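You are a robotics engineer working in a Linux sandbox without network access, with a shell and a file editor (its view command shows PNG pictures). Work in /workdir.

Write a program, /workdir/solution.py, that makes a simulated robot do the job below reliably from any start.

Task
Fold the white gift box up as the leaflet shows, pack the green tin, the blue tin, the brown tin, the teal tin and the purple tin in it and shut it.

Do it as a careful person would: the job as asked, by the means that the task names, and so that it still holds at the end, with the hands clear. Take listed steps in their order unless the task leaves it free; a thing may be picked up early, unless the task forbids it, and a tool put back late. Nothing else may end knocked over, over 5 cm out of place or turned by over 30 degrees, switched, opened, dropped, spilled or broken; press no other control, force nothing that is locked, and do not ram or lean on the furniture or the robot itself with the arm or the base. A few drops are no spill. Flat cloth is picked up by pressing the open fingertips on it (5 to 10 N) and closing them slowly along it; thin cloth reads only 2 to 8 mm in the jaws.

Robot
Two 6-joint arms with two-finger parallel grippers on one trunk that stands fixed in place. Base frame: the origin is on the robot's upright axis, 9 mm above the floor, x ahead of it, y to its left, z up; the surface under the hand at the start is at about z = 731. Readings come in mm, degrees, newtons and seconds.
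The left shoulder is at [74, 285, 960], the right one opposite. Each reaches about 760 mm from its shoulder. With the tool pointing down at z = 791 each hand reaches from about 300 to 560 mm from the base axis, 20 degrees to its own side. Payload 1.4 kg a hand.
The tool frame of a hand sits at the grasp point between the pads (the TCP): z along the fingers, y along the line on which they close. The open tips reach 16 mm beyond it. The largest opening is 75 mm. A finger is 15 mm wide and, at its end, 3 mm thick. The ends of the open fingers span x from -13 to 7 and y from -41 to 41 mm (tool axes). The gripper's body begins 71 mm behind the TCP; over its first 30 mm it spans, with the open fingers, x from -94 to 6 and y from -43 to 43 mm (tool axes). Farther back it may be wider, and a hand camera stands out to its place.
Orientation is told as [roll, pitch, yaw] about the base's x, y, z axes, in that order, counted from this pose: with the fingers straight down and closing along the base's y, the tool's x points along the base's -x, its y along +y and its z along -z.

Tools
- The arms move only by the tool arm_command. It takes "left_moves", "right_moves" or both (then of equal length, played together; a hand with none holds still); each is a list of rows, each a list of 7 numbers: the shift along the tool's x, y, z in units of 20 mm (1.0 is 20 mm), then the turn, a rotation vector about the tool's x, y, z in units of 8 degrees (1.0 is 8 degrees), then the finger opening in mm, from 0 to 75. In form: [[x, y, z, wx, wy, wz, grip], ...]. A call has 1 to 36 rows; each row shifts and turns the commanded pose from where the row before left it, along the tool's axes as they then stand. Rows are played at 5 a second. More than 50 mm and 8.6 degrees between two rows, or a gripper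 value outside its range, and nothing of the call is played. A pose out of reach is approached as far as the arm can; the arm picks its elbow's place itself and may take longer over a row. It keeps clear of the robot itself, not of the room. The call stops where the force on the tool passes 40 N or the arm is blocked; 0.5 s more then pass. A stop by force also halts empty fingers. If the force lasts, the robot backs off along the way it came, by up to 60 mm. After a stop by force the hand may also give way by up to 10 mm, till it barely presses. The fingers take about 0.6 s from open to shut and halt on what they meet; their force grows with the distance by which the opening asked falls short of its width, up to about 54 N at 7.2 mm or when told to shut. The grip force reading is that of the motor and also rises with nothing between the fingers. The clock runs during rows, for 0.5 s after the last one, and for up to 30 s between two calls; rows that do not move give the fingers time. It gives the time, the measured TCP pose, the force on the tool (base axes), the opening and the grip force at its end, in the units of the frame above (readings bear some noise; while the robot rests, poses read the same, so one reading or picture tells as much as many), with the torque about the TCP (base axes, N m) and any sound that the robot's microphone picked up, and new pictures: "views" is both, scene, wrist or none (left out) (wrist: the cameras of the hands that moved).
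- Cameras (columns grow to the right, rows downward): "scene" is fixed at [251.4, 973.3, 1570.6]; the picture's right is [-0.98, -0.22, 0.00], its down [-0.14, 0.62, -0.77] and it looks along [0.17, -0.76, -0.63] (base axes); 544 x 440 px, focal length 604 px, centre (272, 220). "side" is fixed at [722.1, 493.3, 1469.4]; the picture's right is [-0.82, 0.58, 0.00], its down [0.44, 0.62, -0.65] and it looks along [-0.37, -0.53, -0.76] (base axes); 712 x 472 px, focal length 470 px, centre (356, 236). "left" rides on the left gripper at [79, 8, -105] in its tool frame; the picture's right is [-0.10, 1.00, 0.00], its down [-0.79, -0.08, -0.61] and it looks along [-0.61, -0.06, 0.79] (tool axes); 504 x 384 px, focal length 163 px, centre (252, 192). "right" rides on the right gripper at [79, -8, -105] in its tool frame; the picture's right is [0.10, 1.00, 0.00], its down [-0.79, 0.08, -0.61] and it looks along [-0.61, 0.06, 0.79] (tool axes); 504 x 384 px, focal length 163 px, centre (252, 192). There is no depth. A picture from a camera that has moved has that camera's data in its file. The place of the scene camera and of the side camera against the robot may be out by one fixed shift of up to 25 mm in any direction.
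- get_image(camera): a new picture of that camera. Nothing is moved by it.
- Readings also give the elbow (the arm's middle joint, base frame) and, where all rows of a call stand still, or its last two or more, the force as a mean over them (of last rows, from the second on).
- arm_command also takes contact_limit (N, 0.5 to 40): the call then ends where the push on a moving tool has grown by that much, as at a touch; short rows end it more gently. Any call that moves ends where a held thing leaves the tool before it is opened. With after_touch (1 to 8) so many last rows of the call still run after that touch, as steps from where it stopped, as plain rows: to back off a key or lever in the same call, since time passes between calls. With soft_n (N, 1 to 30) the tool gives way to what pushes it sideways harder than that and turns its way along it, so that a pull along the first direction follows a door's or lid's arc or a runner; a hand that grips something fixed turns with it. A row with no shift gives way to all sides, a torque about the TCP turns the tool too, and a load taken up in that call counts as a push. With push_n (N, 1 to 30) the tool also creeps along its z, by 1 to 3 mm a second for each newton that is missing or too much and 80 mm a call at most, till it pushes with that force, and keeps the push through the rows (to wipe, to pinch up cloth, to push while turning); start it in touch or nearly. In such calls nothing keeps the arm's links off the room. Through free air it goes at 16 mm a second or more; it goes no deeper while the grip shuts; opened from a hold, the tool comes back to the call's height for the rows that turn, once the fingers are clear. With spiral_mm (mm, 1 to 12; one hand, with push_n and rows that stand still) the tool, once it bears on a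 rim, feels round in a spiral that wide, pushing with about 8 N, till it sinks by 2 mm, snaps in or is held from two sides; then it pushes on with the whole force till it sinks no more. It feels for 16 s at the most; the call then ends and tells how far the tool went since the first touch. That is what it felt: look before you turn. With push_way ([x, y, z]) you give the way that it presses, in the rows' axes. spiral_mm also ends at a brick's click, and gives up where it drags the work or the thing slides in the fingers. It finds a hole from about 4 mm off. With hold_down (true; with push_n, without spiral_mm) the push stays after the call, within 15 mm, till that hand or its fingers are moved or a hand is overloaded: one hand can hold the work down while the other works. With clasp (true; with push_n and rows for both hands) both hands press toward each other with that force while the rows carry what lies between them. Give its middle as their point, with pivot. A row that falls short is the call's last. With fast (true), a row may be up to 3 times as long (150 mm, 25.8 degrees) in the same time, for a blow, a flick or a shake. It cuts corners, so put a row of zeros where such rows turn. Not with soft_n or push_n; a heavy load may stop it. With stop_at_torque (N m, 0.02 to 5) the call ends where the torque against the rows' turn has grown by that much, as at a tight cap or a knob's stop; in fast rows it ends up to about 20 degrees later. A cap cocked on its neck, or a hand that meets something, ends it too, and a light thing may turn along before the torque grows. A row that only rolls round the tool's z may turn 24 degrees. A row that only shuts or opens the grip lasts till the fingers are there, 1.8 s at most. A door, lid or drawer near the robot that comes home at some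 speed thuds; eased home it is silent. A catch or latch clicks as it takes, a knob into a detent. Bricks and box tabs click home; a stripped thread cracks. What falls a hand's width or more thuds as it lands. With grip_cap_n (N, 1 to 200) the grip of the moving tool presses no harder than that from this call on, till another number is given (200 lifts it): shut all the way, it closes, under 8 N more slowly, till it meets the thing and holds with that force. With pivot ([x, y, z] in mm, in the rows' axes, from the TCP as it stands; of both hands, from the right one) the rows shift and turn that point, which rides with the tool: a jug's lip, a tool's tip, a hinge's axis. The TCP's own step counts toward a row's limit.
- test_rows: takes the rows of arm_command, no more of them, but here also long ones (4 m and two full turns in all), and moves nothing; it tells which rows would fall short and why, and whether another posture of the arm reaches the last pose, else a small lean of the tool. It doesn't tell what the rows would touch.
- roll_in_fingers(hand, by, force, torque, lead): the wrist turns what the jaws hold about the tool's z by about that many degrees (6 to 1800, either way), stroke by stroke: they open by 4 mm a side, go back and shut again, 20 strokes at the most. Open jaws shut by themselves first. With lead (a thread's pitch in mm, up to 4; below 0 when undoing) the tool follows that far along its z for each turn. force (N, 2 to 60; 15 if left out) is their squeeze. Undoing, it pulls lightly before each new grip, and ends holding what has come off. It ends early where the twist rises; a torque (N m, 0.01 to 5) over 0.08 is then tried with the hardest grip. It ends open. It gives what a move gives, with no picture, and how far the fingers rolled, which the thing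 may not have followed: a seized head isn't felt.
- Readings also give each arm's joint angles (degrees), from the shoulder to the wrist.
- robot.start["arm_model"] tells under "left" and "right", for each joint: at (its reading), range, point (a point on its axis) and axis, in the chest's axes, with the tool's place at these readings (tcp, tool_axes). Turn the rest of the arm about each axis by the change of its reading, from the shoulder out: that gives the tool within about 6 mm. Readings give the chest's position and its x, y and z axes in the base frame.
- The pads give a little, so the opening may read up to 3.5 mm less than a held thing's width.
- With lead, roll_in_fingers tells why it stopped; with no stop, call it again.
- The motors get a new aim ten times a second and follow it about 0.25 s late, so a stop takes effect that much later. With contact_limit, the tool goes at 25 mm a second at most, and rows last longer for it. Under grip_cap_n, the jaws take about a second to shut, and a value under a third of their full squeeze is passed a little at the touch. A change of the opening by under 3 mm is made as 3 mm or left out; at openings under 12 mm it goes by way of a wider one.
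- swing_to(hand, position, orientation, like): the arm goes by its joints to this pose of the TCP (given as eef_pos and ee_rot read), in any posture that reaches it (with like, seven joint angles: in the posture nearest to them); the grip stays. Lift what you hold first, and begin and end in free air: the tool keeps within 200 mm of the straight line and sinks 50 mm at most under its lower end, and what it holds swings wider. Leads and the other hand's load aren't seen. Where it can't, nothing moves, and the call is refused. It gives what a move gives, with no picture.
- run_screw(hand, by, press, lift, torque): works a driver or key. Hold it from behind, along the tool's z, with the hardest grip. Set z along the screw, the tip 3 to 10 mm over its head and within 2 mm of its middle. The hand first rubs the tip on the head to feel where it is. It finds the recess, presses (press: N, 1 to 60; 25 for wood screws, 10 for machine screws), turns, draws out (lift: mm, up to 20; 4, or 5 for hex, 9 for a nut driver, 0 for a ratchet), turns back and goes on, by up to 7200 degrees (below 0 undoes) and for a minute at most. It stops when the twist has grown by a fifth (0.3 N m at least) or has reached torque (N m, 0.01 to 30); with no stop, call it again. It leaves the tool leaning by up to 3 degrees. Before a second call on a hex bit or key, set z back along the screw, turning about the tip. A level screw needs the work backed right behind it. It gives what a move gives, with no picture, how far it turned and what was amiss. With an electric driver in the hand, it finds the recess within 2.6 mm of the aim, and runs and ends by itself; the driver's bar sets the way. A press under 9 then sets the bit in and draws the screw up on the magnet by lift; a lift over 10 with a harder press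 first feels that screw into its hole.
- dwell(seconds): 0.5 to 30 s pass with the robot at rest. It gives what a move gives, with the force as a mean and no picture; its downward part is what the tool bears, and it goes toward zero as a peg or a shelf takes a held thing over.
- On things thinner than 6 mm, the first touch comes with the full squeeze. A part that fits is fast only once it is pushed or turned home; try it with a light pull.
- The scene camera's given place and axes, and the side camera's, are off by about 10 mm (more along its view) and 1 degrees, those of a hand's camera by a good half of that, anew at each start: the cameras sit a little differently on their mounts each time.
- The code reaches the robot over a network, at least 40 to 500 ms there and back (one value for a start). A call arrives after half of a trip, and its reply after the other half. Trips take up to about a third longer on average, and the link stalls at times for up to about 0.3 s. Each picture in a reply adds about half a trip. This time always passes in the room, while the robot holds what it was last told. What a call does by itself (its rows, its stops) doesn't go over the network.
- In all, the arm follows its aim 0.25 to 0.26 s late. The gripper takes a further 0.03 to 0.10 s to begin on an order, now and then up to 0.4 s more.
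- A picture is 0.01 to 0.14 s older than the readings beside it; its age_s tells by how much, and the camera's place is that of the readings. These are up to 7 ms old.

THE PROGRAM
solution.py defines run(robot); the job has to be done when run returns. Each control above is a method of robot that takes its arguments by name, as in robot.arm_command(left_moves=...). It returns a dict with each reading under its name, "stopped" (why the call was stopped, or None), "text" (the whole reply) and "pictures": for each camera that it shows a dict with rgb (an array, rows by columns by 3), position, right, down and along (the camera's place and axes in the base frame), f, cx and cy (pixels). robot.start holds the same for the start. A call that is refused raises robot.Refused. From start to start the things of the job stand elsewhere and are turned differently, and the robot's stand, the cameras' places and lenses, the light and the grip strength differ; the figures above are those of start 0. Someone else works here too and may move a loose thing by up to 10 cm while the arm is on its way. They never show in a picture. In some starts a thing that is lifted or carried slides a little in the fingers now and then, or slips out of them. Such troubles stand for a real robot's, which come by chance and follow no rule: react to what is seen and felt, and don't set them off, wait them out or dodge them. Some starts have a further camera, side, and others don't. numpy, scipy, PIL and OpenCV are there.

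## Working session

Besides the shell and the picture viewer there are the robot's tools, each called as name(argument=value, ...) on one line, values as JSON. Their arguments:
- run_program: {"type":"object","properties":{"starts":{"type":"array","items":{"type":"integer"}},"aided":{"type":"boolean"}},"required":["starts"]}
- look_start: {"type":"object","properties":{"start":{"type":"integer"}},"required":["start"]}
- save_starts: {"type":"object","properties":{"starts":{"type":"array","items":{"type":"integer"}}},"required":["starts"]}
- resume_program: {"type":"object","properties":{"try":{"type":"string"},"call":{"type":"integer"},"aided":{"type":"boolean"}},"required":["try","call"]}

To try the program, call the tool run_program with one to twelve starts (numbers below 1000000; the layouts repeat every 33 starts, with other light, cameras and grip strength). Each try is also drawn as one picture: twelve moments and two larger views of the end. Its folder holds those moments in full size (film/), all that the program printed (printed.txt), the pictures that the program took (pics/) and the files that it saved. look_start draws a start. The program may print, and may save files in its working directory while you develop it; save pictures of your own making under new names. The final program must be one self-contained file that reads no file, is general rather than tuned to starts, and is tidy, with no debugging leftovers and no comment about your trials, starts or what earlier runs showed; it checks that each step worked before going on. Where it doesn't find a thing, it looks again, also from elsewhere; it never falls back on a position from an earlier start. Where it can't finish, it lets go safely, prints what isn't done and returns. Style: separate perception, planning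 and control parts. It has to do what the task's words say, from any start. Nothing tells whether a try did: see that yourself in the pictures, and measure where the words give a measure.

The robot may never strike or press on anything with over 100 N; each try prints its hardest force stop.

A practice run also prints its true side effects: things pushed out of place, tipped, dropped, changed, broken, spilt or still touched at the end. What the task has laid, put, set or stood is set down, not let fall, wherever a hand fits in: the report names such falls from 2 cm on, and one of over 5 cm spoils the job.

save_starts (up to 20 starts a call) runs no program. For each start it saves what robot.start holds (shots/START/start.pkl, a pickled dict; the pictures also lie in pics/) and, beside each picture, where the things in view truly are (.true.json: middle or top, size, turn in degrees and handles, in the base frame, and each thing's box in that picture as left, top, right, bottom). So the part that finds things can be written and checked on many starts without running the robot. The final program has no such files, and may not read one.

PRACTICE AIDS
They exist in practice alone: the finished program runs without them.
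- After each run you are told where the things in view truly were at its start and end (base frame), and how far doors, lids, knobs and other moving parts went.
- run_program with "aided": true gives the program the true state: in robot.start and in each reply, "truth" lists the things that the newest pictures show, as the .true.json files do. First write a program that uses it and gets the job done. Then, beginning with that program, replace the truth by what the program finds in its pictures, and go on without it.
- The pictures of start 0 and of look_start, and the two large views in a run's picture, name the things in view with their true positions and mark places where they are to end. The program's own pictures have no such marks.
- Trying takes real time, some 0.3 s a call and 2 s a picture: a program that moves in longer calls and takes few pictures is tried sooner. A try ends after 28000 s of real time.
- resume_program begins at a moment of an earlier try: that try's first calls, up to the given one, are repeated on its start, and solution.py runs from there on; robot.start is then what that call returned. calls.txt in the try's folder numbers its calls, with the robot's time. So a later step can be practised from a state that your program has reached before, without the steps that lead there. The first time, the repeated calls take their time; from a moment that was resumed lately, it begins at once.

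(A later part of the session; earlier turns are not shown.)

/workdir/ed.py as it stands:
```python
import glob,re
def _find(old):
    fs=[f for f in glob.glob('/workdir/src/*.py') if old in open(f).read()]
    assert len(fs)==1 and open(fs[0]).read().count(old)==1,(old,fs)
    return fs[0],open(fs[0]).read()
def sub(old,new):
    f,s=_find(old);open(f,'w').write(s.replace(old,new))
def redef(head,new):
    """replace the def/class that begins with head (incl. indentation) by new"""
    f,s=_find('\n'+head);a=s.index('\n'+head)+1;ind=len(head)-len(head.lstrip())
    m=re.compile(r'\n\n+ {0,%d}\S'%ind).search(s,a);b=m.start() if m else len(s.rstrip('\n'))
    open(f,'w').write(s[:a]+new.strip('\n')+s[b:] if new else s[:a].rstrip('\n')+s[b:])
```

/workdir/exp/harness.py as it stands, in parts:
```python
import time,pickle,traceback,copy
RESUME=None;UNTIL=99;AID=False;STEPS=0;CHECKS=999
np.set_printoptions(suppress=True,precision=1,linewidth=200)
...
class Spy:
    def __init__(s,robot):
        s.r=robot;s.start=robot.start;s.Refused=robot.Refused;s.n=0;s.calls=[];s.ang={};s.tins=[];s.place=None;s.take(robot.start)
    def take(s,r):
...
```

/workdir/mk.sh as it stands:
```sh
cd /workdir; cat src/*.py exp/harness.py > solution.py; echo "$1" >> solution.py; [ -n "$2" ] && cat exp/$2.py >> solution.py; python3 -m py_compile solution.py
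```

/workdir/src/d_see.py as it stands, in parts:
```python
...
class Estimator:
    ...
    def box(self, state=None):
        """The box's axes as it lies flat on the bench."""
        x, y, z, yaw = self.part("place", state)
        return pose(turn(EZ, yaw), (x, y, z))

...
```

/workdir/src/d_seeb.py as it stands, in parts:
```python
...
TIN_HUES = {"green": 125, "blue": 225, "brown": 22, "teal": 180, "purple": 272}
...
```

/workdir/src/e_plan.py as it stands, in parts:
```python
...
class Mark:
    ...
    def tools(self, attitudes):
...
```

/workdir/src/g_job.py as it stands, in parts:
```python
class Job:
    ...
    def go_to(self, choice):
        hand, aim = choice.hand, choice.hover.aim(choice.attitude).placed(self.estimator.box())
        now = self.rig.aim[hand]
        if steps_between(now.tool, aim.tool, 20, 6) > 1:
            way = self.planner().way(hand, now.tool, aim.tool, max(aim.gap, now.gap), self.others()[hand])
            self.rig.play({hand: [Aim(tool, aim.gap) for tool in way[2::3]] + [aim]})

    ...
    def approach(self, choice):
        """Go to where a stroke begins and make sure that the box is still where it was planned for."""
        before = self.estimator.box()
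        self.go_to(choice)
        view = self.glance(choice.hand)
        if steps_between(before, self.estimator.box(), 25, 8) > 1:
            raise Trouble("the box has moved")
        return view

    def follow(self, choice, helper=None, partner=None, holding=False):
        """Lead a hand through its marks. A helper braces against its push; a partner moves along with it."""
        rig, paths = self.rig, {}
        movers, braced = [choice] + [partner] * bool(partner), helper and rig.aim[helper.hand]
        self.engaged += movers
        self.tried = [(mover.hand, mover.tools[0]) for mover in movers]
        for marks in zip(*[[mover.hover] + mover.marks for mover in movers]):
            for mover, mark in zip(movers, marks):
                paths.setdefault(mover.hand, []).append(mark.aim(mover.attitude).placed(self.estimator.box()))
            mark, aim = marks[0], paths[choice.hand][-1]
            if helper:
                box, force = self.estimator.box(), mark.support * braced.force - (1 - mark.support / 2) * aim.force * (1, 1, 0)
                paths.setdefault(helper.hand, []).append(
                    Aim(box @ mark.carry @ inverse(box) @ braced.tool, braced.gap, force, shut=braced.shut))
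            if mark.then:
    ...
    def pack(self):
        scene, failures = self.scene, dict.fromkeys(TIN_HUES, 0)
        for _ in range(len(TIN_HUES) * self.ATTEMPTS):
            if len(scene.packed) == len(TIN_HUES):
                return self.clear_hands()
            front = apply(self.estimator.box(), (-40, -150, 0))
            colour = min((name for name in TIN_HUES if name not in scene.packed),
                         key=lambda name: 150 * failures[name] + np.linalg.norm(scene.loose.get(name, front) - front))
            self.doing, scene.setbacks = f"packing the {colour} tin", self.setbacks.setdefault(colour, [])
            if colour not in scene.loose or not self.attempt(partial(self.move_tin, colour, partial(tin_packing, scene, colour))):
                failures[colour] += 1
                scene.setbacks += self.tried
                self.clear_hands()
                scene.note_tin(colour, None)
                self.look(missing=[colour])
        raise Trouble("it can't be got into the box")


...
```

```bash
cd /workdir && cut -c1-220 runs/110*/printed.txt | head -30
```

```text
  check #971 box[384 80 738 25] err[-16 6 -1 1] front ear+=80/90 front ear-=79/90 back=34/35 lid=14/13
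19 shutting the lid #971
  goal [434 60 1] []
    r[0 -93](-0,15,0) #974 
  moved #994 box[429 62 738 3] err[-14 4 -1 1] front ear+=80/90 front ear-=79/90
    l[0 250](0,15,-50) #997 
weak
     miss [3.2 2.7 4.1]
     miss [2.3 3.5 4.1]
     miss [ -9.9   5.3 -10.7]
    r[0 4](-0,30,-4) #1002 
shutting the lid: something is in the way
  check #1033 box[430 62 739 3] err[-15 4 -0 -0] front ear+=80/90 front ear-=79/90 back ear+=79/90 back=52/52 lid=50/49
    l[0 144](-0,-0,-50) #1036 
     miss [ 6.1  8.5 10.1]
     miss [5.2 5.5 6.3]
     miss [ 6.4  7.1 10.5]
    r[0 4](-0,30,-4) #1041 
  check #1075 box[432 40 739 3] err[-13 2 -0 0] front ear+=80/90 front ear-=79/90 back ear+=79/90 back=88/87 lid=89/95 flap=72/85
END 165s 348M cpu 25s calls 1075 views 21 every row is in reach
                                                                                                                                                                                                                            
```

```bash
cd /workdir && ./mk.sh "RESUME=[('108_start156',19),('108_start145',19),('108_start158',19)];CHECKS=4;WEAK=[0.0];GAP=60" weak
```

```text
(no output)
```

resume_program(try="108_start145", call=863, aided=true)

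```text
start 145: the program ran to its end; ended at 1742 s after 110 calls; force stops 0; side effects: none; picture: runs/111_start145/film.png
truly, at the start (base frame, mm): white gift box middle [396.0, 85.0, 734.0], turned 10.0 degrees; tin middle [497.0, -228.0, 745.0], turned 92.0 degrees; white gift box inside top [396.0, 87.0, 735.0], turned 10.0 degrees; tin middle [368.0, -167.0, 745.0], turned 95.0 degrees; tin middle [617.0, -100.0, 745.0], turned 101.0 degrees; tin middle [593.0, -221.0, 745.0], turned 12.0 degrees; tin middle [479.0, -140.0, 745.0], turned -96.0 degrees; white gift box left side middle [285.0, 66.0, 734.0], turned to 0.0 degrees (shut 90.0, open 0.0); white gift box left back ear middle [265.0, 182.0, 734.0], turned to 0.0 degrees (shut 90.0, open 0.0); white gift box back wall middle [376.0, 202.0, 734.0], turned to -0.0 degrees (shut 90.0, open 0.0); white gift box left front ear middle [305.0, -52.0, 734.0], turned to 0.0 degrees (shut 90.0, open 0.0); driftwood stick middle [253.0, -344.0, 741.0], turned -105.0 degrees; white gift box front wall middle [416.0, -31.0, 734.0], turned to -0.0 degrees (shut 90.0, open 0.0); driftwood stick middle [309.0, -372.0, 741.0], turned -104.0 degrees; driftwood stick middle [373.0, -360.0, 741.0], turned -100.0 degrees; white gift box wall top middle [421.0, -56.0, 734.0], turned to 0.0 degrees (shut 90.0, open 0.0)
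truly, at the end (base frame, mm): white gift box middle [415.0, -17.0, 734.0], turned 3.0 degrees; tin middle [361.0, 28.0, 748.0], turned 93.0 degrees; white gift box inside top [415.0, -15.0, 735.0], turned 3.0 degrees; tin middle [413.0, -14.0, 748.0], turned 99.0 degrees; tin middle [464.0, -55.0, 748.0], turned 63.0 degrees; tin middle [456.0, 38.0, 748.0], turned 13.0 degrees; tin middle [369.0, -63.0, 748.0], turned -96.0 degrees; driftwood stick middle [309.0, -372.0, 741.0], turned -104.0 degrees; driftwood stick middle [373.0, -360.0, 741.0], turned -100.0 degrees; driftwood stick middle [253.0, -344.0, 741.0], turned -105.0 degrees; driftwood stick middle [424.0, -407.0, 741.0], turned -108.0 degrees; driftwood stick middle [487.0, -401.0, 741.0], turned -101.0 degrees; stone tree base middle [334.0, -562.0, 862.0], turned -102.0 degrees; white gift box wall top middle [420.0, -111.0, 777.0], turned to 84.9 degrees (shut 90.0, open 0.0); white gift box front wall middle [420.0, -114.0, 756.0], turned to 89.3 degrees (shut 90.0, open 0.0); white gift box inner wall middle [420.0, -107.0, 756.0], turned to 94.1 degrees (shut 90.0, open 0.0)
truly, parts that move: white gift box left side turns from 90 (shut) to 0 (open) degrees: 0 at the start, 0 to 136.1 on the way, 89.6 at the end; white gift box left back ear turns from 90 (shut) to 0 (open) degrees: 0 at the start, -3.7 to 137.6 on the way, 86.7 at the end; white gift box back wall turns from 90 (shut) to 0 (open) degrees: -0 at the start, -0.1 to 90.6 on the way, 54.1 at the end; white gift box left front ear turns from 90 (shut) to 0 (open) degrees: 0 at the start, -3.7 to 139.2 on the way, 89.5 at the end; white gift box front wall turns from 90 (shut) to 0 (open) degrees: -0 at the start, -0 to 90.8 on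 the way, 89.3 at the end; white gift box wall top turns from 90 (shut) to 0 (open) degrees: 0 at the start, -0.1 to 107.8 on the way, 84.9 at the end; white gift box lid turns from 90 (shut) to 0 (open) degrees: 0 at the start, -0.1 to 95.2 on the way, 61.2 at the end; white gift box left lid wing turns from 90 (shut) to 0 (open) degrees: 0 at the start, 0 to 155 on the way, 91 at the end
                                                                                                                                                                                                                                                                                                                                                                                                                                                                                                                                                                                                                                                                                                                                                                                                                                                                                                                                                                                                                                                                                                                                                                                                                                                                                                                                                                                                                                                                                                                                                                                                                                                                                                                                                                                                                                                                                                                                                                                                                                                                                       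                                                                                                                                                                                                                                                                                                                                                                                                                                                                                                           .
```

```bash
cd /workdir && cut -c1-220 runs/111*/printed.txt | head -30
```

```text
  check #867 box[405 36 727 4] err[-7 8 -5 1] front ear+=81/90 front ear-=97/90 back=28/32 lid=18/13
19 shutting the lid #867
    l[0 255](0,15,-50) #870 
weak
     miss [ 1.9 -0.4  2. ]
     miss [1.5 0.9 1.1]
     miss [4.5 1.  0.8]
    r[0 4](0,15,-4) #875 
  check #903 box[407 29 728 5] err[-7 9 -4 2] front ear+=81/90 front ear-=97/90 back=55/52 lid=53/55 flap=78/36
    l[0 141](-0,-0,-50) #906 
     miss [6.1 7.9 7.2]
     miss [6.3 7.4 9.9]
     miss [ 12.  -13.9  -2.2]
    r[0 4](-0,30,-4) #914 
  check #950 box[407 25 728 5] err[-8 6 -4 2] front ear+=81/90 front ear-=97/90 back ear-=81/90 back=51/52 lid=61/59 flap=78/1
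    l[0 142](-0,-0,-50) #953 
shutting the lid: the box isn't where it should be
  check #973 box[408 -10 728 5] err[-7 7 -4 2] front ear+=80/90 front ear-=97/90 back=55/54 lid=61/61 flap=78/1
END 216s 200M cpu 27s calls 973 views 28 every row is in reach
                                                                                                                                                                                                                            
```

```bash
cd /workdir && python3 - <<'EOF'
exec(open('/workdir/ed.py').read())
sub('''        self.tried = [(mover.hand, mover.tools[0]) for mover in movers]
''','')
sub('''        before = self.estimator.box()
        self.go_to(choice)
''','''        before, self.tried = self.estimator.box(), [(choice.hand, choice.tools[0])]
        self.go_to(choice)
''')
sub('for _ in range(len(TIN_HUES) * self.ATTEMPTS):','for _ in range(6 * len(TIN_HUES)):')
s=open('exp/harness.py').read()
s=s.replace("s.r=robot;s.start=robot.start;","s.r=robot;s.start=dict(robot.start);s.start['pictures']={k:v for k,v in s.start['pictures'].items() if not(NOSIDE and k=='side')};")
s=s.replace("RESUME=None;","NOSIDE=0;RESUME=None;",1)
open('exp/harness.py','w').write(s)
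EOF
grep -n NOSIDE exp/harness.py | cut -c1-200; ./mk.sh "NOSIDE=1"; python3 -c "
for s in [32,168,171,172,173,174,176,180,181,183]: print(s,s%33,end='; ')"; nproc; free -g; df -h /workdir | tail -1
```

```text
4:NOSIDE=0;RESUME=None;UNTIL=99;AID=False;STEPS=0;CHECKS=999
13:        s.r=robot;s.start=dict(robot.start);s.start['pictures']={k:v for k,v in s.start['pictures'].items() if not(NOSIDE and k=='side')};s.Refused=robot.Refused;s.n=0;s.calls=[];s.ang={};s.tins=[]
32 32; 168 3; 171 6; 172 7; 173 8; 174 9; 176 11; 180 15; 181 16; 183 18; 2
               total        used        free      shared  buff/cache   available
Mem:               3           0           3           0           0           3
Swap:              0           0           0
/dev/vda        252G   18G   64G  23% /
```

run_program(starts=[165,170,172,173,174,177,180,184,189,194], aided=true)

```text
start 165: the program ran to its end; ended at 2033 s after 936 calls; force stops 0; side effects: none; picture: runs/112_start165/film.png
truly, at the start (base frame, mm): white gift box middle [331.0, 12.0, 736.0], turned -9.0 degrees; tin middle [223.0, -230.0, 748.0], turned 140.0 degrees; white gift box inside top [331.0, 14.0, 738.0], turned -9.0 degrees; tin middle [330.0, -234.0, 748.0], turned 79.0 degrees; tin middle [407.0, -241.0, 748.0], turned -115.0 degrees; tin middle [578.0, -256.0, 748.0], turned -116.0 degrees; tin middle [471.0, -162.0, 748.0], turned -157.0 degrees; white gift box left side middle [219.0, 31.0, 736.0], turned to 0.0 degrees (shut 90.0, open 0.0); white gift box front wall middle [312.0, -104.0, 736.0], turned to -0.0 degrees (shut 90.0, open 0.0); white gift box left front ear middle [200.0, -88.0, 736.0], turned to 0.0 degrees (shut 90.0, open 0.0); white gift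 box wall top middle [308.0, -129.0, 736.0], turned to 0.0 degrees (shut 90.0, open 0.0); white gift box inner wall middle [304.0, -153.0, 736.0], turned to 0.0 degrees (shut 90.0, open 0.0); white gift box back wall middle [350.0, 129.0, 736.0], turned to -0.0 degrees (shut 90.0, open 0.0); white gift box left back ear middle [239.0, 147.0, 736.0], turned to 0.0 degrees (shut 90.0, open 0.0); white gift box right side middle [443.0, -6.0, 736.0], turned to 0.0 degrees (shut 90.0, open 0.0); driftwood stick middle [239.0, -388.0, 743.0], turned -104.0 degrees
truly, at the end (base frame, mm): white gift box middle [393.0, 17.0, 736.0], turned 1.0 degrees; tin middle [438.0, -18.0, 751.0], turned -139.0 degrees; white gift box inside top [393.0, 19.0, 738.0], turned 1.0 degrees; tin middle [347.0, -25.0, 751.0], turned 79.0 degrees; tin middle [346.0, 69.0, 751.0], turned -116.0 degrees; tin middle [434.0, 66.0, 751.0], turned -115.0 degrees; tin middle [393.0, 16.0, 751.0], turned -157.0 degrees; driftwood stick middle [295.0, -414.0, 743.0], turned -103.0 degrees; driftwood stick middle [359.0, -400.0, 743.0], turned -99.0 degrees; driftwood stick middle [239.0, -388.0, 743.0], turned -104.0 degrees; driftwood stick middle [411.0, -445.0, 743.0], turned -107.0 degrees; driftwood stick middle [474.0, -437.0, 743.0], turned -100.0 degrees; drag knob middle [396.0, 595.0, 744.0], turned -101.0 degrees; stone tree base middle [326.0, -603.0, 864.0], turned -101.0 degrees; new spool middle [494.0, 577.0, 755.0], turned 169.0 degrees; white gift box wall top middle [394.0, -76.0, 780.0], turned to 83.9 degrees (shut 90.0, open 0.0)
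truly, parts that move: white gift box left side turns from 90 (shut) to 0 (open) degrees: 0 at the start, 0 to 137.3 on the way, 89.5 at the end; white gift box front wall turns from 90 (shut) to 0 (open) degrees: -0 at the start, -0 to 90.8 on the way, 89.3 at the end; white gift box left front ear turns from 90 (shut) to 0 (open) degrees: 0 at the start, -6 to 145.8 on the way, 89.5 at the end; white gift box wall top turns from 90 (shut) to 0 (open) degrees: 0 at the start, -0.1 to 114.3 on the way, 83.9 at the end; white gift box inner wall turns from 90 (shut) to 0 (open) degrees: 0 at the start, 0 to 104.5 on the way, 95.1 at the end; white gift box back wall turns from 90 (shut) to 0 (open) degrees: -0 at the start, -0 to 90.6 on the way, 87.2 at the end; white gift box left back ear turns from 90 (shut) to 0 (open) degrees: 0 at the start, -1.2 to 137.8 on the way, 89.3 at the end; white gift box right side turns from 90 (shut) to 0 (open) degrees: 0 at the start, 0 to 136.8 on the way, 89.5 at the end
                                                                                                                                                                                                                                                                                                                                                                                                                                                                                                                                                                                                                                                                                                                                                                                                                                                                                                                                                                                                                                                                                                                                                                                                                                                                                                                                                                                                                             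                                                                                                                                                                                                                                                                                                                                                                                                                                                                                                                                                                                                                                                                                                                                                                                                                                                                                                                                                                                                                                                                                                                                                                     .

start 170: the program ran to its end; ended at 1595 s after 867 calls; force stops 0; side effects: none; picture: runs/112_start170/film.png
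truly, at the start (base frame, mm): white gift box middle [378.0, 47.0, 750.0], turned -2.0 degrees; tin middle [264.0, -175.0, 762.0], turned 125.0 degrees; white gift box inside top [378.0, 49.0, 752.0], turned -2.0 degrees; tin middle [385.0, -234.0, 762.0], turned 14.0 degrees; tin middle [685.0, -129.0, 762.0], turned 140.0 degrees; tin middle [490.0, -208.0, 762.0], turned -169.0 degrees; tin middle [610.0, -216.0, 762.0], turned -102.0 degrees; white gift box left side middle [265.0, 51.0, 750.0], turned to 0.0 degrees (shut 90.0, open 0.0); driftwood stick middle [409.0, -390.0, 757.0], turned -92.0 degrees; white gift box left back ear middle [269.0, 169.0, 750.0], turned to 0.0 degrees (shut 90.0, open 0.0); white gift box back wall middle [382.0, 166.0, 750.0], turned to -0.0 degrees (shut 90.0, open 0.0); driftwood stick middle [347.0, -411.0, 757.0], turned -96.0 degrees; driftwood stick middle [289.0, -392.0, 757.0], turned -97.0 degrees; driftwood stick middle [467.0, -428.0, 757.0], turned -100.0 degrees; white gift box front wall middle [375.0, -71.0, 750.0], turned to -0.0 degrees (shut 90.0, open 0.0); white gift box left front ear middle [262.0, -69.0, 750.0], turned to 0.0 degrees (shut 90.0, open 0.0)
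truly, at the end (base frame, mm): white gift box middle [397.0, 22.0, 750.0], turned 0.0 degrees; tin middle [348.0, -22.0, 765.0], turned 125.0 degrees; white gift box inside top [397.0, 24.0, 752.0], turned 0.0 degrees; tin middle [344.0, 70.0, 765.0], turned 14.0 degrees; tin middle [439.0, 73.0, 765.0], turned 140.0 degrees; driftwood stick middle [289.0, -392.0, 757.0], turned -97.0 degrees; driftwood stick middle [347.0, -411.0, 757.0], turned -96.0 degrees; driftwood stick middle [409.0, -390.0, 757.0], turned -92.0 degrees; new spool middle [426.0, 596.0, 769.0], turned 176.0 degrees; drag knob middle [327.0, 603.0, 758.0], turned -94.0 degrees; driftwood stick middle [467.0, -428.0, 757.0], turned -100.0 degrees; corroded spool middle [556.0, 588.0, 769.0], turned 176.0 degrees; driftwood stick middle [528.0, -412.0, 757.0], turned -93.0 degrees; stone tree base middle [401.0, -595.0, 879.0], turned -94.0 degrees; white gift box wall top middle [397.0, -71.0, 794.0], turned to 81.1 degrees (shut 90.0, open 0.0); white gift box left front ear middle [333.0, -71.0, 772.0], turned to 89.5 degrees (shut 90.0, open 0.0)
truly, parts that move: white gift box left side turns from 90 (shut) to 0 (open) degrees: 0 at the start, 0 to 137.8 on the way, 89.4 at the end; white gift box left back ear turns from 90 (shut) to 0 (open) degrees: 0 at the start, -7.2 to 140.1 on the way, 89.4 at the end; white gift box back wall turns from 90 (shut) to 0 (open) degrees: -0 at the start, -0 to 90.6 on the way, 88.5 at the end; white gift box front wall turns from 90 (shut) to 0 (open) degrees: -0 at the start, -0 to 90.8 on the way, 89.4 at the end; white gift box left front ear turns from 90 (shut) to 0 (open) degrees: 0 at the start, -7.2 to 140 on the way, 89.5 at the end; white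 gift box lid turns from 90 (shut) to 0 (open) degrees: 0 at the start, -1.6 to 93.5 on the way, 93.5 at the end; white gift box left lid wing turns from 90 (shut) to 0 (open) degrees: 0 at the start, 0 to 148.8 on the way, 88.2 at the end; white gift box right lid wing turns from 90 (shut) to 0 (open) degrees: 0 at the start, 0 to 155.6 on the way, 92.9 at the end
                                                                                                                                                                                                                                                                                                                                                                                                                                                                                                                                                                                                                                                                                                                                                                                                                                                                                                                                                                                                                                                                                                                                                                                                                                                                                                                                                                                                                                                                                                                                                                                                                                                                                                                                                                                                                                                                                                                                                                                                                                                                                                                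                                                                                                                                                                                                                                                                                                                                                                                                                                                                                  .

start 172: the program ran to its end; ended at 2072 s after 1093 calls; force stops 0; side effects: none; picture: runs/112_start172/film.png
truly, at the start (base frame, mm): white gift box middle [283.0, 291.0, 746.0], turned 39.0 degrees; tin middle [454.0, 31.0, 757.0], turned -42.0 degrees; white gift box inside top [282.0, 293.0, 747.0], turned 39.0 degrees; tin middle [514.0, 105.0, 757.0], turned -102.0 degrees; tin middle [548.0, 229.0, 757.0], turned 88.0 degrees; tin middle [673.0, 274.0, 757.0], turned 92.0 degrees; tin middle [654.0, 425.0, 757.0], turned 179.0 degrees; white gift box right side middle [372.0, 362.0, 746.0], turned to 0.0 degrees (shut 90.0, open 0.0); white gift box right front ear middle [447.0, 268.0, 746.0], turned to 0.0 degrees (shut 90.0, open 0.0); white gift box right back ear middle [298.0, 454.0, 746.0], turned to 0.0 degrees (shut 90.0, open 0.0); white gift box left front ear middle [270.0, 127.0, 746.0], turned to 0.0 degrees (shut 90.0, open 0.0); white gift box front wall middle [357.0, 199.0, 746.0], turned to -0.0 degrees (shut 90.0, open 0.0); white gift box back wall middle [209.0, 384.0, 746.0], turned to -0.0 degrees (shut 90.0, open 0.0); white gift box wall top middle [373.0, 180.0, 746.0], turned to 0.0 degrees (shut 90.0, open 0.0); white gift box inner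 wall middle [388.0, 161.0, 746.0], turned to 0.0 degrees (shut 90.0, open 0.0); white gift box left side middle [195.0, 221.0, 746.0], turned to 0.0 degrees (shut 90.0, open 0.0)
truly, at the end (base frame, mm): white gift box middle [435.0, 84.0, 746.0], turned 23.0 degrees; tin middle [408.0, 26.0, 760.0], turned -36.0 degrees; white gift box inside top [434.0, 86.0, 747.0], turned 23.0 degrees; tin middle [494.0, 64.0, 760.0], turned -101.0 degrees; tin middle [373.0, 112.0, 760.0], turned 93.0 degrees; tin middle [439.0, 88.0, 760.0], turned 54.0 degrees; tin middle [450.0, 149.0, 760.0], turned -140.0 degrees; leaflet middle [436.0, 632.0, 877.0], turned -40.0 degrees; white gift box back wall middle [397.0, 174.0, 768.0], turned to 88.0 degrees (shut 90.0, open 0.0); white gift box right back ear middle [460.0, 197.0, 768.0], turned to 89.4 degrees (shut 90.0, open 0.0); white gift box lid middle [432.0, 90.0, 786.0], turned to 94.0 degrees (shut 90.0, open 0.0); white gift box right lid wing middle [513.0, 122.0, 769.0], turned to 91.3 degrees (shut 90.0, open 0.0); white gift box right side middle [519.0, 120.0, 768.0], turned to 89.4 degrees (shut 90.0, open 0.0); white gift box left lid wing middle [353.0, 55.0, 769.0], turned to 92.4 degrees (shut 90.0, open 0.0); white gift box left side middle [350.0, 49.0, 768.0], turned to 89.4 degrees (shut 90.0, open 0.0); white gift box left front ear middle [411.0, -27.0, 768.0], turned to 89.5 degrees (shut 90.0, open 0.0)
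truly, parts that move: white gift box right side turns from 90 (shut) to 0 (open) degrees: 0 at the start, 0 to 138.1 on the way, 89.4 at the end; white gift box right front ear turns from 90 (shut) to 0 (open) degrees: 0 at the start, -1.2 to 138.6 on the way, 89.5 at the end; white gift box right back ear turns from 90 (shut) to 0 (open) degrees: 0 at the start, -7.7 to 140.8 on the way, 89.4 at the end; white gift box left front ear turns from 90 (shut) to 0 (open) degrees: 0 at the start, -4.4 to 138.8 on the way, 89.5 at the end; white gift box front wall turns from 90 (shut) to 0 (open) degrees: -0 at the start, -0.1 to 90.7 on the way, 89.3 at the end; white gift box back wall turns from 90 (shut) to 0 (open) degrees: -0 at the start, -0.6 to 90.6 on the way, 88 at the end; white gift box wall top turns from 90 (shut) to 0 (open) degrees: 0 at the start, -0.2 to 112.3 on the way, 84.3 at the end; white gift box inner wall turns from 90 (shut) to 0 (open) degrees: 0 at the start, 0 to 104.9 on the way, 94.7 at the end
                                                                                                                                                                                                                                                                                                                                                                                                                                                                                                                                                                                                                                                                                                                                                                                                                                                                                                                                                                                                                                                                                                                                                                                                                                                                                                                                                                                                               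                                                                                                                                                                                                                                                                                                                                                                                                                                                                                                                                                                                                                                                                                                                                                                                                                                                                                                                                                                                                                                                                                                                                                                                   .

start 173: the program ran to its end; ended at 1582 s after 921 calls; force stops 0; side effects: none; picture: runs/112_start173/film.png
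truly, at the start (base frame, mm): white gift box middle [515.0, -77.0, 736.0], turned -19.0 degrees; tin middle [321.0, -196.0, 747.0], turned 57.0 degrees; white gift box inside top [515.0, -75.0, 737.0], turned -19.0 degrees; tin middle [435.0, -388.0, 747.0], turned 163.0 degrees; tin middle [562.0, -368.0, 747.0], turned -37.0 degrees; tin middle [713.0, -382.0, 747.0], turned 149.0 degrees; tin middle [772.0, -271.0, 747.0], turned 76.0 degrees; white gift box left front ear middle [369.0, -155.0, 736.0], turned to 0.0 degrees (shut 90.0, open 0.0); white gift box left side middle [407.0, -41.0, 736.0], turned to 0.0 degrees (shut 90.0, open 0.0); white gift box inner wall middle [461.0, -236.0, 736.0], turned to 0.0 degrees (shut 90.0, open 0.0); white gift box wall top middle [469.0, -213.0, 736.0], turned to 0.0 degrees (shut 90.0, open 0.0); white gift box left back ear middle [445.0, 71.0, 736.0], turned to 0.0 degrees (shut 90.0, open 0.0); white gift box front wall middle [477.0, -189.0, 736.0], turned to -0.0 degrees (shut 90.0, open 0.0); driftwood stick middle [369.0, -519.0, 743.0], turned -100.0 degrees; white gift box left lid wing middle [491.0, 178.0, 736.0], turned to 0.0 degrees (shut 90.0, open 0.0); driftwood stick middle [427.0, -541.0, 743.0], turned -99.0 degrees
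truly, at the end (base frame, mm): white gift box middle [416.0, 19.0, 736.0], turned 0.0 degrees; tin middle [364.0, -25.0, 750.0], turned 57.0 degrees; white gift box inside top [416.0, 21.0, 737.0], turned 0.0 degrees; tin middle [368.0, 70.0, 750.0], turned 162.0 degrees; tin middle [416.0, 23.0, 750.0], turned -34.0 degrees; tin middle [461.0, -24.0, 750.0], turned 149.0 degrees; tin middle [456.0, 66.0, 750.0], turned 76.0 degrees; driftwood stick middle [369.0, -519.0, 743.0], turned -100.0 degrees; driftwood stick middle [427.0, -541.0, 743.0], turned -99.0 degrees; drag knob middle [464.0, 472.0, 744.0], turned -97.0 degrees; driftwood stick middle [490.0, -523.0, 743.0], turned -95.0 degrees; new spool middle [563.0, 460.0, 754.0], turned 173.0 degrees; white gift box left back ear middle [349.0, 113.0, 758.0], turned to 89.3 degrees (shut 90.0, open 0.0); white gift box wall top middle [415.0, -75.0, 779.0], turned to 86.0 degrees (shut 90.0, open 0.0); driftwood stick middle [545.0, -565.0, 743.0], turned -103.0 degrees; white gift box left front ear middle [350.0, -74.0, 758.0], turned to 89.5 degrees (shut 90.0, open 0.0)
truly, parts that move: white gift box left front ear turns from 90 (shut) to 0 (open) degrees: 0 at the start, -1.1 to 139.9 on the way, 89.5 at the end; white gift box left side turns from 90 (shut) to 0 (open) degrees: 0 at the start, 0 to 136.4 on the way, 89.5 at the end; white gift box inner wall turns from 90 (shut) to 0 (open) degrees: 0 at the start, -0.1 to 106.6 on the way, 93 at the end; white gift box wall top turns from 90 (shut) to 0 (open) degrees: 0 at the start, -0.2 to 115.9 on the way, 86 at the end; white gift box left back ear turns from 90 (shut) to 0 (open) degrees: 0 at the start, -4.2 to 139.8 on the way, 89.3 at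 the end; white gift box front wall turns from 90 (shut) to 0 (open) degrees: -0 at the start, -0.1 to 90.7 on the way, 89.3 at the end; white gift box left lid wing turns from 90 (shut) to 0 (open) degrees: 0 at the start, -0.3 to 154.6 on the way, 92 at the end; white gift box back wall turns from 90 (shut) to 0 (open) degrees: -0 at the start, -0 to 90.6 on the way, 87.2 at the end
                                                                                                                                                                                                                                                                                                                                                                                                                                                                                                                                                                                                                                                                                                                                                                                                                                                                                                                                                                                                                                                                                                                                                                                                                                                                                                                                                                                                                                                                                                                                                                                                                                                                                                                                                                                                                                                                                                                                                                                                                                                                                            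                                                                                                                                                                                                                                                                                                                                                                                                                                                                                                      .

start 174: the program ran to its end; ended at 1756 s after 997 calls; force stops 0; side effects: none; picture: runs/112_start174/film.png
truly, at the start (base frame, mm): white gift box middle [447.0, 173.0, 751.0], turned -11.0 degrees; tin middle [331.0, -97.0, 762.0], turned -47.0 degrees; white gift box inside top [447.0, 175.0, 752.0], turned -11.0 degrees; tin middle [488.0, -83.0, 762.0], turned -175.0 degrees; tin middle [561.0, -165.0, 762.0], turned -83.0 degrees; tin middle [692.0, -84.0, 762.0], turned -128.0 degrees; tin middle [702.0, 26.0, 762.0], turned 39.0 degrees; white gift box left side middle [336.0, 196.0, 751.0], turned to 0.0 degrees (shut 90.0, open 0.0); white gift box inner wall middle [414.0, 9.0, 751.0], turned to 0.0 degrees (shut 90.0, open 0.0); white gift box left front ear middle [312.0, 78.0, 751.0], turned to 0.0 degrees (shut 90.0, open 0.0); driftwood stick middle [359.0, -305.0, 758.0], turned -94.0 degrees; white gift box wall top middle [418.0, 33.0, 751.0], turned to 0.0 degrees (shut 90.0, open 0.0); driftwood stick middle [418.0, -320.0, 758.0], turned -93.0 degrees; white gift box left back ear middle [359.0, 311.0, 751.0], turned to 0.0 degrees (shut 90.0, open 0.0); white gift box front wall middle [423.0, 57.0, 751.0], turned to -0.0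 degrees (shut 90.0, open 0.0); driftwood stick middle [479.0, -296.0, 758.0], turned -89.0 degrees
truly, at the end (base frame, mm): white gift box middle [412.0, 7.0, 751.0], turned 2.0 degrees; tin middle [365.0, -40.0, 765.0], turned -48.0 degrees; white gift box inside top [412.0, 8.0, 752.0], turned 2.0 degrees; tin middle [453.0, -35.0, 765.0], turned -174.0 degrees; tin middle [360.0, 55.0, 765.0], turned -83.0 degrees; tin middle [407.0, 9.0, 765.0], turned -128.0 degrees; tin middle [449.0, 53.0, 765.0], turned 41.0 degrees; driftwood stick middle [359.0, -305.0, 758.0], turned -94.0 degrees; driftwood stick middle [418.0, -320.0, 758.0], turned -93.0 degrees; driftwood stick middle [479.0, -296.0, 758.0], turned -89.0 degrees; stone tree base middle [482.0, -501.0, 879.0], turned -91.0 degrees; drag knob middle [343.0, 690.0, 759.0], turned -91.0 degrees; driftwood stick middle [538.0, -332.0, 758.0], turned -97.0 degrees; new spool middle [443.0, 689.0, 769.0], turned 179.0 degrees; white gift box wall top middle [415.0, -87.0, 794.0], turned to 80.8 degrees (shut 90.0, open 0.0); driftwood stick middle [598.0, -312.0, 758.0], turned -90.0 degrees
truly, parts that move: white gift box left side turns from 90 (shut) to 0 (open) degrees: 0 at the start, 0 to 136.8 on the way, 89.4 at the end; white gift box inner wall turns from 90 (shut) to 0 (open) degrees: 0 at the start, -0.4 to 110 on the way, 98.1 at the end; white gift box left front ear turns from 90 (shut) to 0 (open) degrees: 0 at the start, -5.1 to 138.9 on the way, 89.5 at the end; white gift box wall top turns from 90 (shut) to 0 (open) degrees: 0 at the start, -1 to 117.7 on the way, 80.8 at the end; white gift box left back ear turns from 90 (shut) to 0 (open) degrees: 0 at the start, -5.1 to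 135.5 on the way, 89.4 at the end; white gift box front wall turns from 90 (shut) to 0 (open) degrees: -0 at the start, -0 to 90.7 on the way, 89.4 at the end; white gift box lid turns from 90 (shut) to 0 (open) degrees: 0 at the start, -1.6 to 93.9 on the way, 93.9 at the end; white gift box back wall turns from 90 (shut) to 0 (open) degrees: -0 at the start, -0 to 90.6 on the way, 88.1 at the end
                                                                                                                                                                                                                                                                                                                                                                                                                                                                                                                                                                                                                                                                                                                                                                                                                                                                                                                                                                                                                                                                                                                                                                                                                                                                                                                                                                                                                                                                                                                                                                                                                                                                                                                                                                                                                                                                                                                                                                                                                                                                             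                                                                                                                                                                                                                                                                                                                                                                                                                                                                                                                     .

start 177: the program ran to its end; ended at 1659 s after 968 calls; force stops 0; side effects: none; picture: runs/112_start177/film.png
truly, at the start (base frame, mm): white gift box middle [357.0, 147.0, 734.0], turned -24.0 degrees; tin middle [239.0, -73.0, 746.0], turned -10.0 degrees; white gift box inside top [358.0, 149.0, 736.0], turned -24.0 degrees; tin middle [594.0, -212.0, 746.0], turned -2.0 degrees; tin middle [507.0, -73.0, 746.0], turned -31.0 degrees; tin middle [447.0, -189.0, 746.0], turned -25.0 degrees; tin middle [602.0, -115.0, 746.0], turned -107.0 degrees; white gift box front wall middle [308.0, 39.0, 734.0], turned to -0.0 degrees (shut 90.0, open 0.0); white gift box left side middle [254.0, 194.0, 734.0], turned to 0.0 degrees (shut 90.0, open 0.0); white gift box wall top middle [298.0, 17.0, 734.0], turned to 0.0 degrees (shut 90.0, open 0.0); white gift box left front ear middle [205.0, 84.0, 734.0], turned to 0.0 degrees (shut 90.0, open 0.0); white gift box inner wall middle [288.0, -6.0, 734.0], turned to 0.0 degrees (shut 90.0, open 0.0); white gift box right side middle [460.0, 100.0, 734.0], turned to 0.0 degrees (shut 90.0, open 0.0); white gift box right front ear middle [410.0, -9.0, 734.0], turned to 0.0 degrees (shut 90.0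, open 0.0); white gift box back wall middle [406.0, 255.0, 734.0], turned to -0.0 degrees (shut 90.0, open 0.0); driftwood stick middle [257.0, -330.0, 741.0], turned -102.0 degrees
truly, at the end (base frame, mm): white gift box middle [410.0, 62.0, 734.0], turned 5.0 degrees; tin middle [410.0, 67.0, 749.0], turned -11.0 degrees; white gift box inside top [410.0, 63.0, 736.0], turned 5.0 degrees; tin middle [444.0, 106.0, 749.0], turned -2.0 degrees; tin middle [362.0, 99.0, 749.0], turned -30.0 degrees; tin middle [365.0, 8.0, 749.0], turned -25.0 degrees; tin middle [455.0, 29.0, 749.0], turned -66.0 degrees; driftwood stick middle [313.0, -354.0, 741.0], turned -101.0 degrees; driftwood stick middle [377.0, -339.0, 741.0], turned -97.0 degrees; driftwood stick middle [257.0, -330.0, 741.0], turned -102.0 degrees; driftwood stick middle [430.0, -383.0, 741.0], turned -105.0 degrees; stone tree base middle [349.0, -542.0, 863.0], turned -99.0 degrees; driftwood stick middle [493.0, -372.0, 741.0], turned -98.0 degrees; drag knob middle [388.0, 657.0, 742.0], turned -99.0 degrees; white gift box lid flap middle [390.0, 301.0, 912.0], turned to 78.8 degrees (shut 90.0, open 0.0); new spool middle [486.0, 641.0, 753.0], turned 171.0 degrees
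truly, parts that move: white gift box front wall turns from 90 (shut) to 0 (open) degrees: -0 at the start, -0.1 to 90.9 on the way, 89.4 at the end; white gift box left side turns from 90 (shut) to 0 (open) degrees: 0 at the start, 0 to 139.9 on the way, 88.9 at the end; white gift box wall top turns from 90 (shut) to 0 (open) degrees: 0 at the start, 0 to 122.8 on the way, 81.5 at the end; white gift box left front ear turns from 90 (shut) to 0 (open) degrees: 0 at the start, -11.6 to 140.9 on the way, 89.5 at the end; white gift box inner wall turns from 90 (shut) to 0 (open) degrees: 0 at the start, -0.1 to 104.9 on the way, 97.5 at the end; white gift box right side turns from 90 (shut) to 0 (open) degrees: 0 at the start, 0 to 136.5 on the way, 88.6 at the end; white gift box right front ear turns from 90 (shut) to 0 (open) degrees: 0 at the start, -1.2 to 141.7 on the way, 89.5 at the end; white gift box back wall turns from 90 (shut) to 0 (open) degrees: -0 at the start, -0 to 52.1 on the way, 37.3 at the end
                                                                                                                                                                                                                                                                                                                                                                                                                                                                                                                                                                                                                                                                                                                                                                                                                                                                                                                                                                                                                                                                                                                                                                                                                                                                                                                                                                                                                      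                                                                                                                                                                                                                                                                                                                                                                                                                                                                                                                                                                                                                                                                                                                                                                                                                                                                                                                                                                                                                                                                                                                                                                            .

start 180: the program ran to its end; ended at 1985 s after 977 calls; force stops 0; side effects: none; picture: runs/112_start180/film.png
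truly, at the start (base frame, mm): white gift box middle [464.0, 189.0, 740.0], turned 3.0 degrees; tin middle [369.0, -190.0, 752.0], turned -50.0 degrees; white gift box inside top [463.0, 191.0, 742.0], turned 3.0 degrees; tin middle [488.0, -169.0, 752.0], turned 14.0 degrees; tin middle [726.0, -231.0, 752.0], turned -73.0 degrees; tin middle [514.0, -67.0, 752.0], turned 177.0 degrees; tin middle [660.0, -47.0, 752.0], turned 119.0 degrees; white gift box left side middle [351.0, 184.0, 740.0], turned to 0.0 degrees (shut 90.0, open 0.0); white gift box left front ear middle [357.0, 64.0, 740.0], turned to -0.0 degrees (shut 90.0, open 0.0); driftwood stick middle [399.0, -368.0, 747.0], turned -88.0 degrees; white gift box left back ear middle [345.0, 301.0, 740.0], turned to 0.0 degrees (shut 90.0, open 0.0); white gift box front wall middle [469.0, 71.0, 740.0], turned to -0.0 degrees (shut 90.0, open 0.0); white gift box wall top middle [471.0, 46.0, 740.0], turned to 0.0 degrees (shut 90.0, open 0.0); driftwood stick middle [459.0, -378.0, 747.0], turned -87.0 degrees; white gift box inner wall middle [472.0, 22.0, 740.0], turned to 0.0 degrees (shut 90.0, open 0.0); white gift box back wall middle [458.0, 308.0, 740.0], turned to 0.0 degrees (shut 90.0, open 0.0)
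truly, at the end (base frame, mm): white gift box middle [414.0, 30.0, 740.0], turned 2.0 degrees; white gift box inside top [414.0, 32.0, 742.0], turned 2.0 degrees; tin middle [458.0, 81.0, 755.0], turned -74.0 degrees; tin middle [457.0, -14.0, 755.0], turned 179.0 degrees; tin middle [404.0, 24.0, 755.0], turned 119.0 degrees; driftwood stick middle [399.0, -368.0, 747.0], turned -88.0 degrees; driftwood stick middle [459.0, -378.0, 747.0], turned -87.0 degrees; new spool middle [387.0, 629.0, 759.0], turned -175.0 degrees; drag knob middle [288.0, 621.0, 748.0], turned -85.0 degrees; driftwood stick middle [517.0, -348.0, 747.0], turned -83.0 degrees; white gift box left back ear middle [343.0, 120.0, 762.0], turned to 89.6 degrees (shut 90.0, open 0.0); white gift box back wall middle [410.0, 127.0, 762.0], turned to 87.6 degrees (shut 90.0, open 0.0); corroded spool middle [517.0, 641.0, 759.0], turned -175.0 degrees; driftwood stick middle [580.0, -378.0, 747.0], turned -91.0 degrees; white gift box right back ear middle [477.0, 126.0, 762.0], turned to 89.4 degrees (shut 90.0, open 0.0); white gift box left front ear middle [354.0, -66.0, 762.0], turned to 89.5 degrees (shut 90.0, open 0.0)
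truly, parts that move: white gift box left side turns from 90 (shut) to 0 (open) degrees: 0 at the start, 0 to 135.6 on the way, 89.5 at the end; white gift box left front ear turns from 90 (shut) to 0 (open) degrees: -0 at the start, -2.5 to 135.3 on the way, 89.5 at the end; white gift box left back ear turns from 90 (shut) to 0 (open) degrees: 0 at the start, -2.5 to 136.5 on the way, 89.6 at the end; white gift box front wall turns from 90 (shut) to 0 (open) degrees: -0 at the start, -0.1 to 90.9 on the way, 89.4 at the end; white gift box wall top turns from 90 (shut) to 0 (open) degrees: 0 at the start, -0.1 to 116.6 on the way, 79.8 at the end; white gift box inner wall turns from 90 (shut) to 0 (open) degrees: 0 at the start, 0 to 101.1 on the way, 99.1 at the end; white gift box back wall turns from 90 (shut) to 0 (open) degrees: 0 at the start, 0 to 90.6 on the way, 87.6 at the end; white gift box lid turns from 90 (shut) to 0 (open) degrees: 0 at the start, -1.7 to 94.4 on the way, 94.4 at the end
                                                                                                                                                                                                                                                                                                                                                                                                                                                                                                                                                                                                                                                                                                                                                                                                                                                                                                                                                                                                                                                                                                                                                                                                                                                                                                                                                                                                                               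                                                                                                                                                                                                                                                                                                                                                                                                                                                                                                                                                                                                                                                                                                                                                                                                                                                                                                                                                                                                                                                                                                                                                                   .

start 184: the program ran to its end; ended at 1838 s after 1001 calls; force stops 0; side effects: none; picture: runs/112_start184/film.png
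truly, at the start (base frame, mm): white gift box middle [509.0, -41.0, 747.0], turned 22.0 degrees; tin middle [351.0, -211.0, 759.0], turned -85.0 degrees; white gift box inside top [509.0, -39.0, 749.0], turned 22.0 degrees; tin middle [478.0, -361.0, 759.0], turned -11.0 degrees; tin middle [460.0, -263.0, 759.0], turned -31.0 degrees; tin middle [617.0, -304.0, 759.0], turned 158.0 degrees; tin middle [708.0, -220.0, 759.0], turned 79.0 degrees; white gift box left back ear middle [360.0, 25.0, 747.0], turned to 0.0 degrees (shut 90.0, open 0.0); white gift box left lid wing middle [325.0, 137.0, 747.0], turned to 0.0 degrees (shut 90.0, open 0.0); white gift box left side middle [404.0, -84.0, 747.0], turned to 0.0 degrees (shut 90.0, open 0.0); white gift box left front ear middle [450.0, -195.0, 747.0], turned to 0.0 degrees (shut 90.0, open 0.0); white gift box back wall middle [465.0, 69.0, 747.0], turned to -0.0 degrees (shut 90.0, open 0.0); white gift box lid middle [422.0, 173.0, 747.0], turned to 0.0 degrees (shut 90.0, open 0.0); driftwood stick middle [346.0, -506.0, 754.0], turned -102.0 degrees; white gift box front wall middle [554.0, -150.0, 747.0], turned to 0.0 degrees (shut 90.0, open 0.0); white gift box wall top middle [563.0, -173.0, 747.0], turned to 0.0 degrees (shut 90.0, open 0.0)
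truly, at the end (base frame, mm): white gift box middle [417.0, 14.0, 747.0], turned 5.0 degrees; tin middle [374.0, -36.0, 762.0], turned -84.0 degrees; white gift box inside top [417.0, 16.0, 749.0], turned 5.0 degrees; tin middle [417.0, 15.0, 762.0], turned -10.0 degrees; tin middle [363.0, 59.0, 762.0], turned -31.0 degrees; tin middle [463.0, -21.0, 762.0], turned 160.0 degrees; tin middle [455.0, 66.0, 762.0], turned 81.0 degrees; driftwood stick middle [346.0, -506.0, 754.0], turned -102.0 degrees; driftwood stick middle [402.0, -530.0, 754.0], turned -101.0 degrees; driftwood stick middle [466.0, -515.0, 754.0], turned -97.0 degrees; driftwood stick middle [519.0, -559.0, 754.0], turned -105.0 degrees; white gift box left front ear middle [361.0, -85.0, 769.0], turned to 89.5 degrees (shut 90.0, open 0.0); white gift box wall top middle [425.0, -79.0, 791.0], turned to 80.9 degrees (shut 90.0, open 0.0); white gift box front wall middle [425.0, -83.0, 769.0], turned to 89.4 degrees (shut 90.0, open 0.0); white gift box inner wall middle [425.0, -76.0, 770.0], turned to 98.0 degrees (shut 90.0, open 0.0); white gift box lid flap middle [424.0, -71.0, 772.0], turned to 86.2 degrees (shut 90.0, open 0.0)
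truly, parts that move: white gift box left back ear turns from 90 (shut) to 0 (open) degrees: 0 at the start, -4.3 to 129.8 on the way, 89.3 at the end; white gift box left lid wing turns from 90 (shut) to 0 (open) degrees: 0 at the start, -0.8 to 155.1 on the way, 92.5 at the end; white gift box left side turns from 90 (shut) to 0 (open) degrees: 0 at the start, 0 to 136.4 on the way, 89.4 at the end; white gift box left front ear turns from 90 (shut) to 0 (open) degrees: 0 at the start, -4.3 to 136.8 on the way, 89.5 at the end; white gift box back wall turns from 90 (shut) to 0 (open) degrees: -0 at the start, -0 to 90.6 on the way, 87.1 at the end; white gift box lid turns from 90 (shut) to 0 (open) degrees: 0 at the start, -1.5 to 93.4 on the way, 93.4 at the end; white gift box front wall turns from 90 (shut) to 0 (open) degrees: 0 at the start, -0.1 to 90.7 on the way, 89.4 at the end; white gift box wall top turns from 90 (shut) to 0 (open) degrees: 0 at the start, -0.2 to 110.7 on the way, 80.9 at the end
                                                                                                                                                                                                                                                                                                                                                                                                                                                                                                                                                                                                                                                                                                                                                                                                                                                                                                                                                                                                                                                                                                                                                                                                                                                                                                                                                                                                                         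                                                                                                                                                                                                                                                                                                                                                                                                                                                                                                                                                                                                                                                                                                                                                                                                                                                                                                                                                                                                                                                                                                                                                                         .

start 189: the program ran to its end; ended at 1944 s after 1043 calls; force stops 0; side effects: none; picture: runs/112_start189/film.png
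truly, at the start (base frame, mm): white gift box middle [386.0, 190.0, 735.0], turned -6.0 degrees; tin middle [285.0, -100.0, 747.0], turned 80.0 degrees; white gift box inside top [386.0, 191.0, 737.0], turned -6.0 degrees; tin middle [528.0, -27.0, 747.0], turned -115.0 degrees; tin middle [390.0, -99.0, 747.0], turned -77.0 degrees; tin middle [540.0, -121.0, 747.0], turned 11.0 degrees; tin middle [654.0, -36.0, 747.0], turned -137.0 degrees; white gift box front wall middle [374.0, 72.0, 735.0], turned to -0.0 degrees (shut 90.0, open 0.0); white gift box left front ear middle [261.0, 82.0, 735.0], turned to -0.0 degrees (shut 90.0, open 0.0); white gift box wall top middle [371.0, 47.0, 735.0], turned to 0.0 degrees (shut 90.0, open 0.0); white gift box left side middle [273.0, 201.0, 735.0], turned to 0.0 degrees (shut 90.0, open 0.0); white gift box inner wall middle [369.0, 23.0, 735.0], turned to 0.0 degrees (shut 90.0, open 0.0); white gift box right front ear middle [486.0, 59.0, 735.0], turned to 0.0 degrees (shut 90.0, open 0.0); white gift box right side middle [499.0, 178.0, 735.0], turned to 0.0 degrees (shut 90.0, open 0.0); white gift box left back ear middle [286.0, 318.0, 735.0], turned to 0.0 degrees (shut 90.0, open 0.0); white gift box back wall middle [398.0, 307.0, 735.0], turned to -0.0 degrees (shut 90.0, open 0.0)
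truly, at the end (base frame, mm): white gift box middle [424.0, 55.0, 735.0], turned 1.0 degrees; tin middle [372.0, 106.0, 750.0], turned 77.0 degrees; white gift box inside top [424.0, 57.0, 737.0], turned 1.0 degrees; tin middle [460.0, 13.0, 750.0], turned -159.0 degrees; tin middle [375.0, 16.0, 750.0], turned -80.0 degrees; tin middle [417.0, 52.0, 750.0], turned 8.0 degrees; tin middle [461.0, 98.0, 750.0], turned -100.0 degrees; driftwood stick middle [364.0, -320.0, 742.0], turned -91.0 degrees; driftwood stick middle [304.0, -307.0, 742.0], turned -92.0 degrees; driftwood stick middle [424.0, -294.0, 742.0], turned -87.0 degrees; stone tree base middle [433.0, -499.0, 864.0], turned -89.0 degrees; driftwood stick middle [484.0, -328.0, 742.0], turned -95.0 degrees; white gift box left back ear middle [355.0, 147.0, 757.0], turned to 89.4 degrees (shut 90.0, open 0.0); white gift box back wall middle [422.0, 153.0, 757.0], turned to 87.6 degrees (shut 90.0, open 0.0); driftwood stick middle [544.0, -306.0, 742.0], turned -88.0 degrees; white gift box right back ear middle [489.0, 150.0, 757.0], turned to 89.4 degrees (shut 90.0, open 0.0)
truly, parts that move: white gift box front wall turns from 90 (shut) to 0 (open) degrees: -0 at the start, -0.2 to 90.7 on the way, 89.4 at the end; white gift box left front ear turns from 90 (shut) to 0 (open) degrees: -0 at the start, -5.1 to 139.4 on the way, 89.5 at the end; white gift box wall top turns from 90 (shut) to 0 (open) degrees: 0 at the start, 0 to 120.5 on the way, 80 at the end; white gift box left side turns from 90 (shut) to 0 (open) degrees: 0 at the start, 0 to 136.8 on the way, 89.6 at the end; white gift box inner wall turns from 90 (shut) to 0 (open) degrees: 0 at the start, -0.1 to 104.9 on the way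, 98.9 at the end; white gift box right front ear turns from 90 (shut) to 0 (open) degrees: 0 at the start, -4.8 to 139.8 on the way, 89.5 at the end; white gift box right side turns from 90 (shut) to 0 (open) degrees: 0 at the start, 0 to 137.7 on the way, 89.5 at the end; white gift box left back ear turns from 90 (shut) to 0 (open) degrees: 0 at the start, -5.1 to 144 on the way, 89.4 at the end
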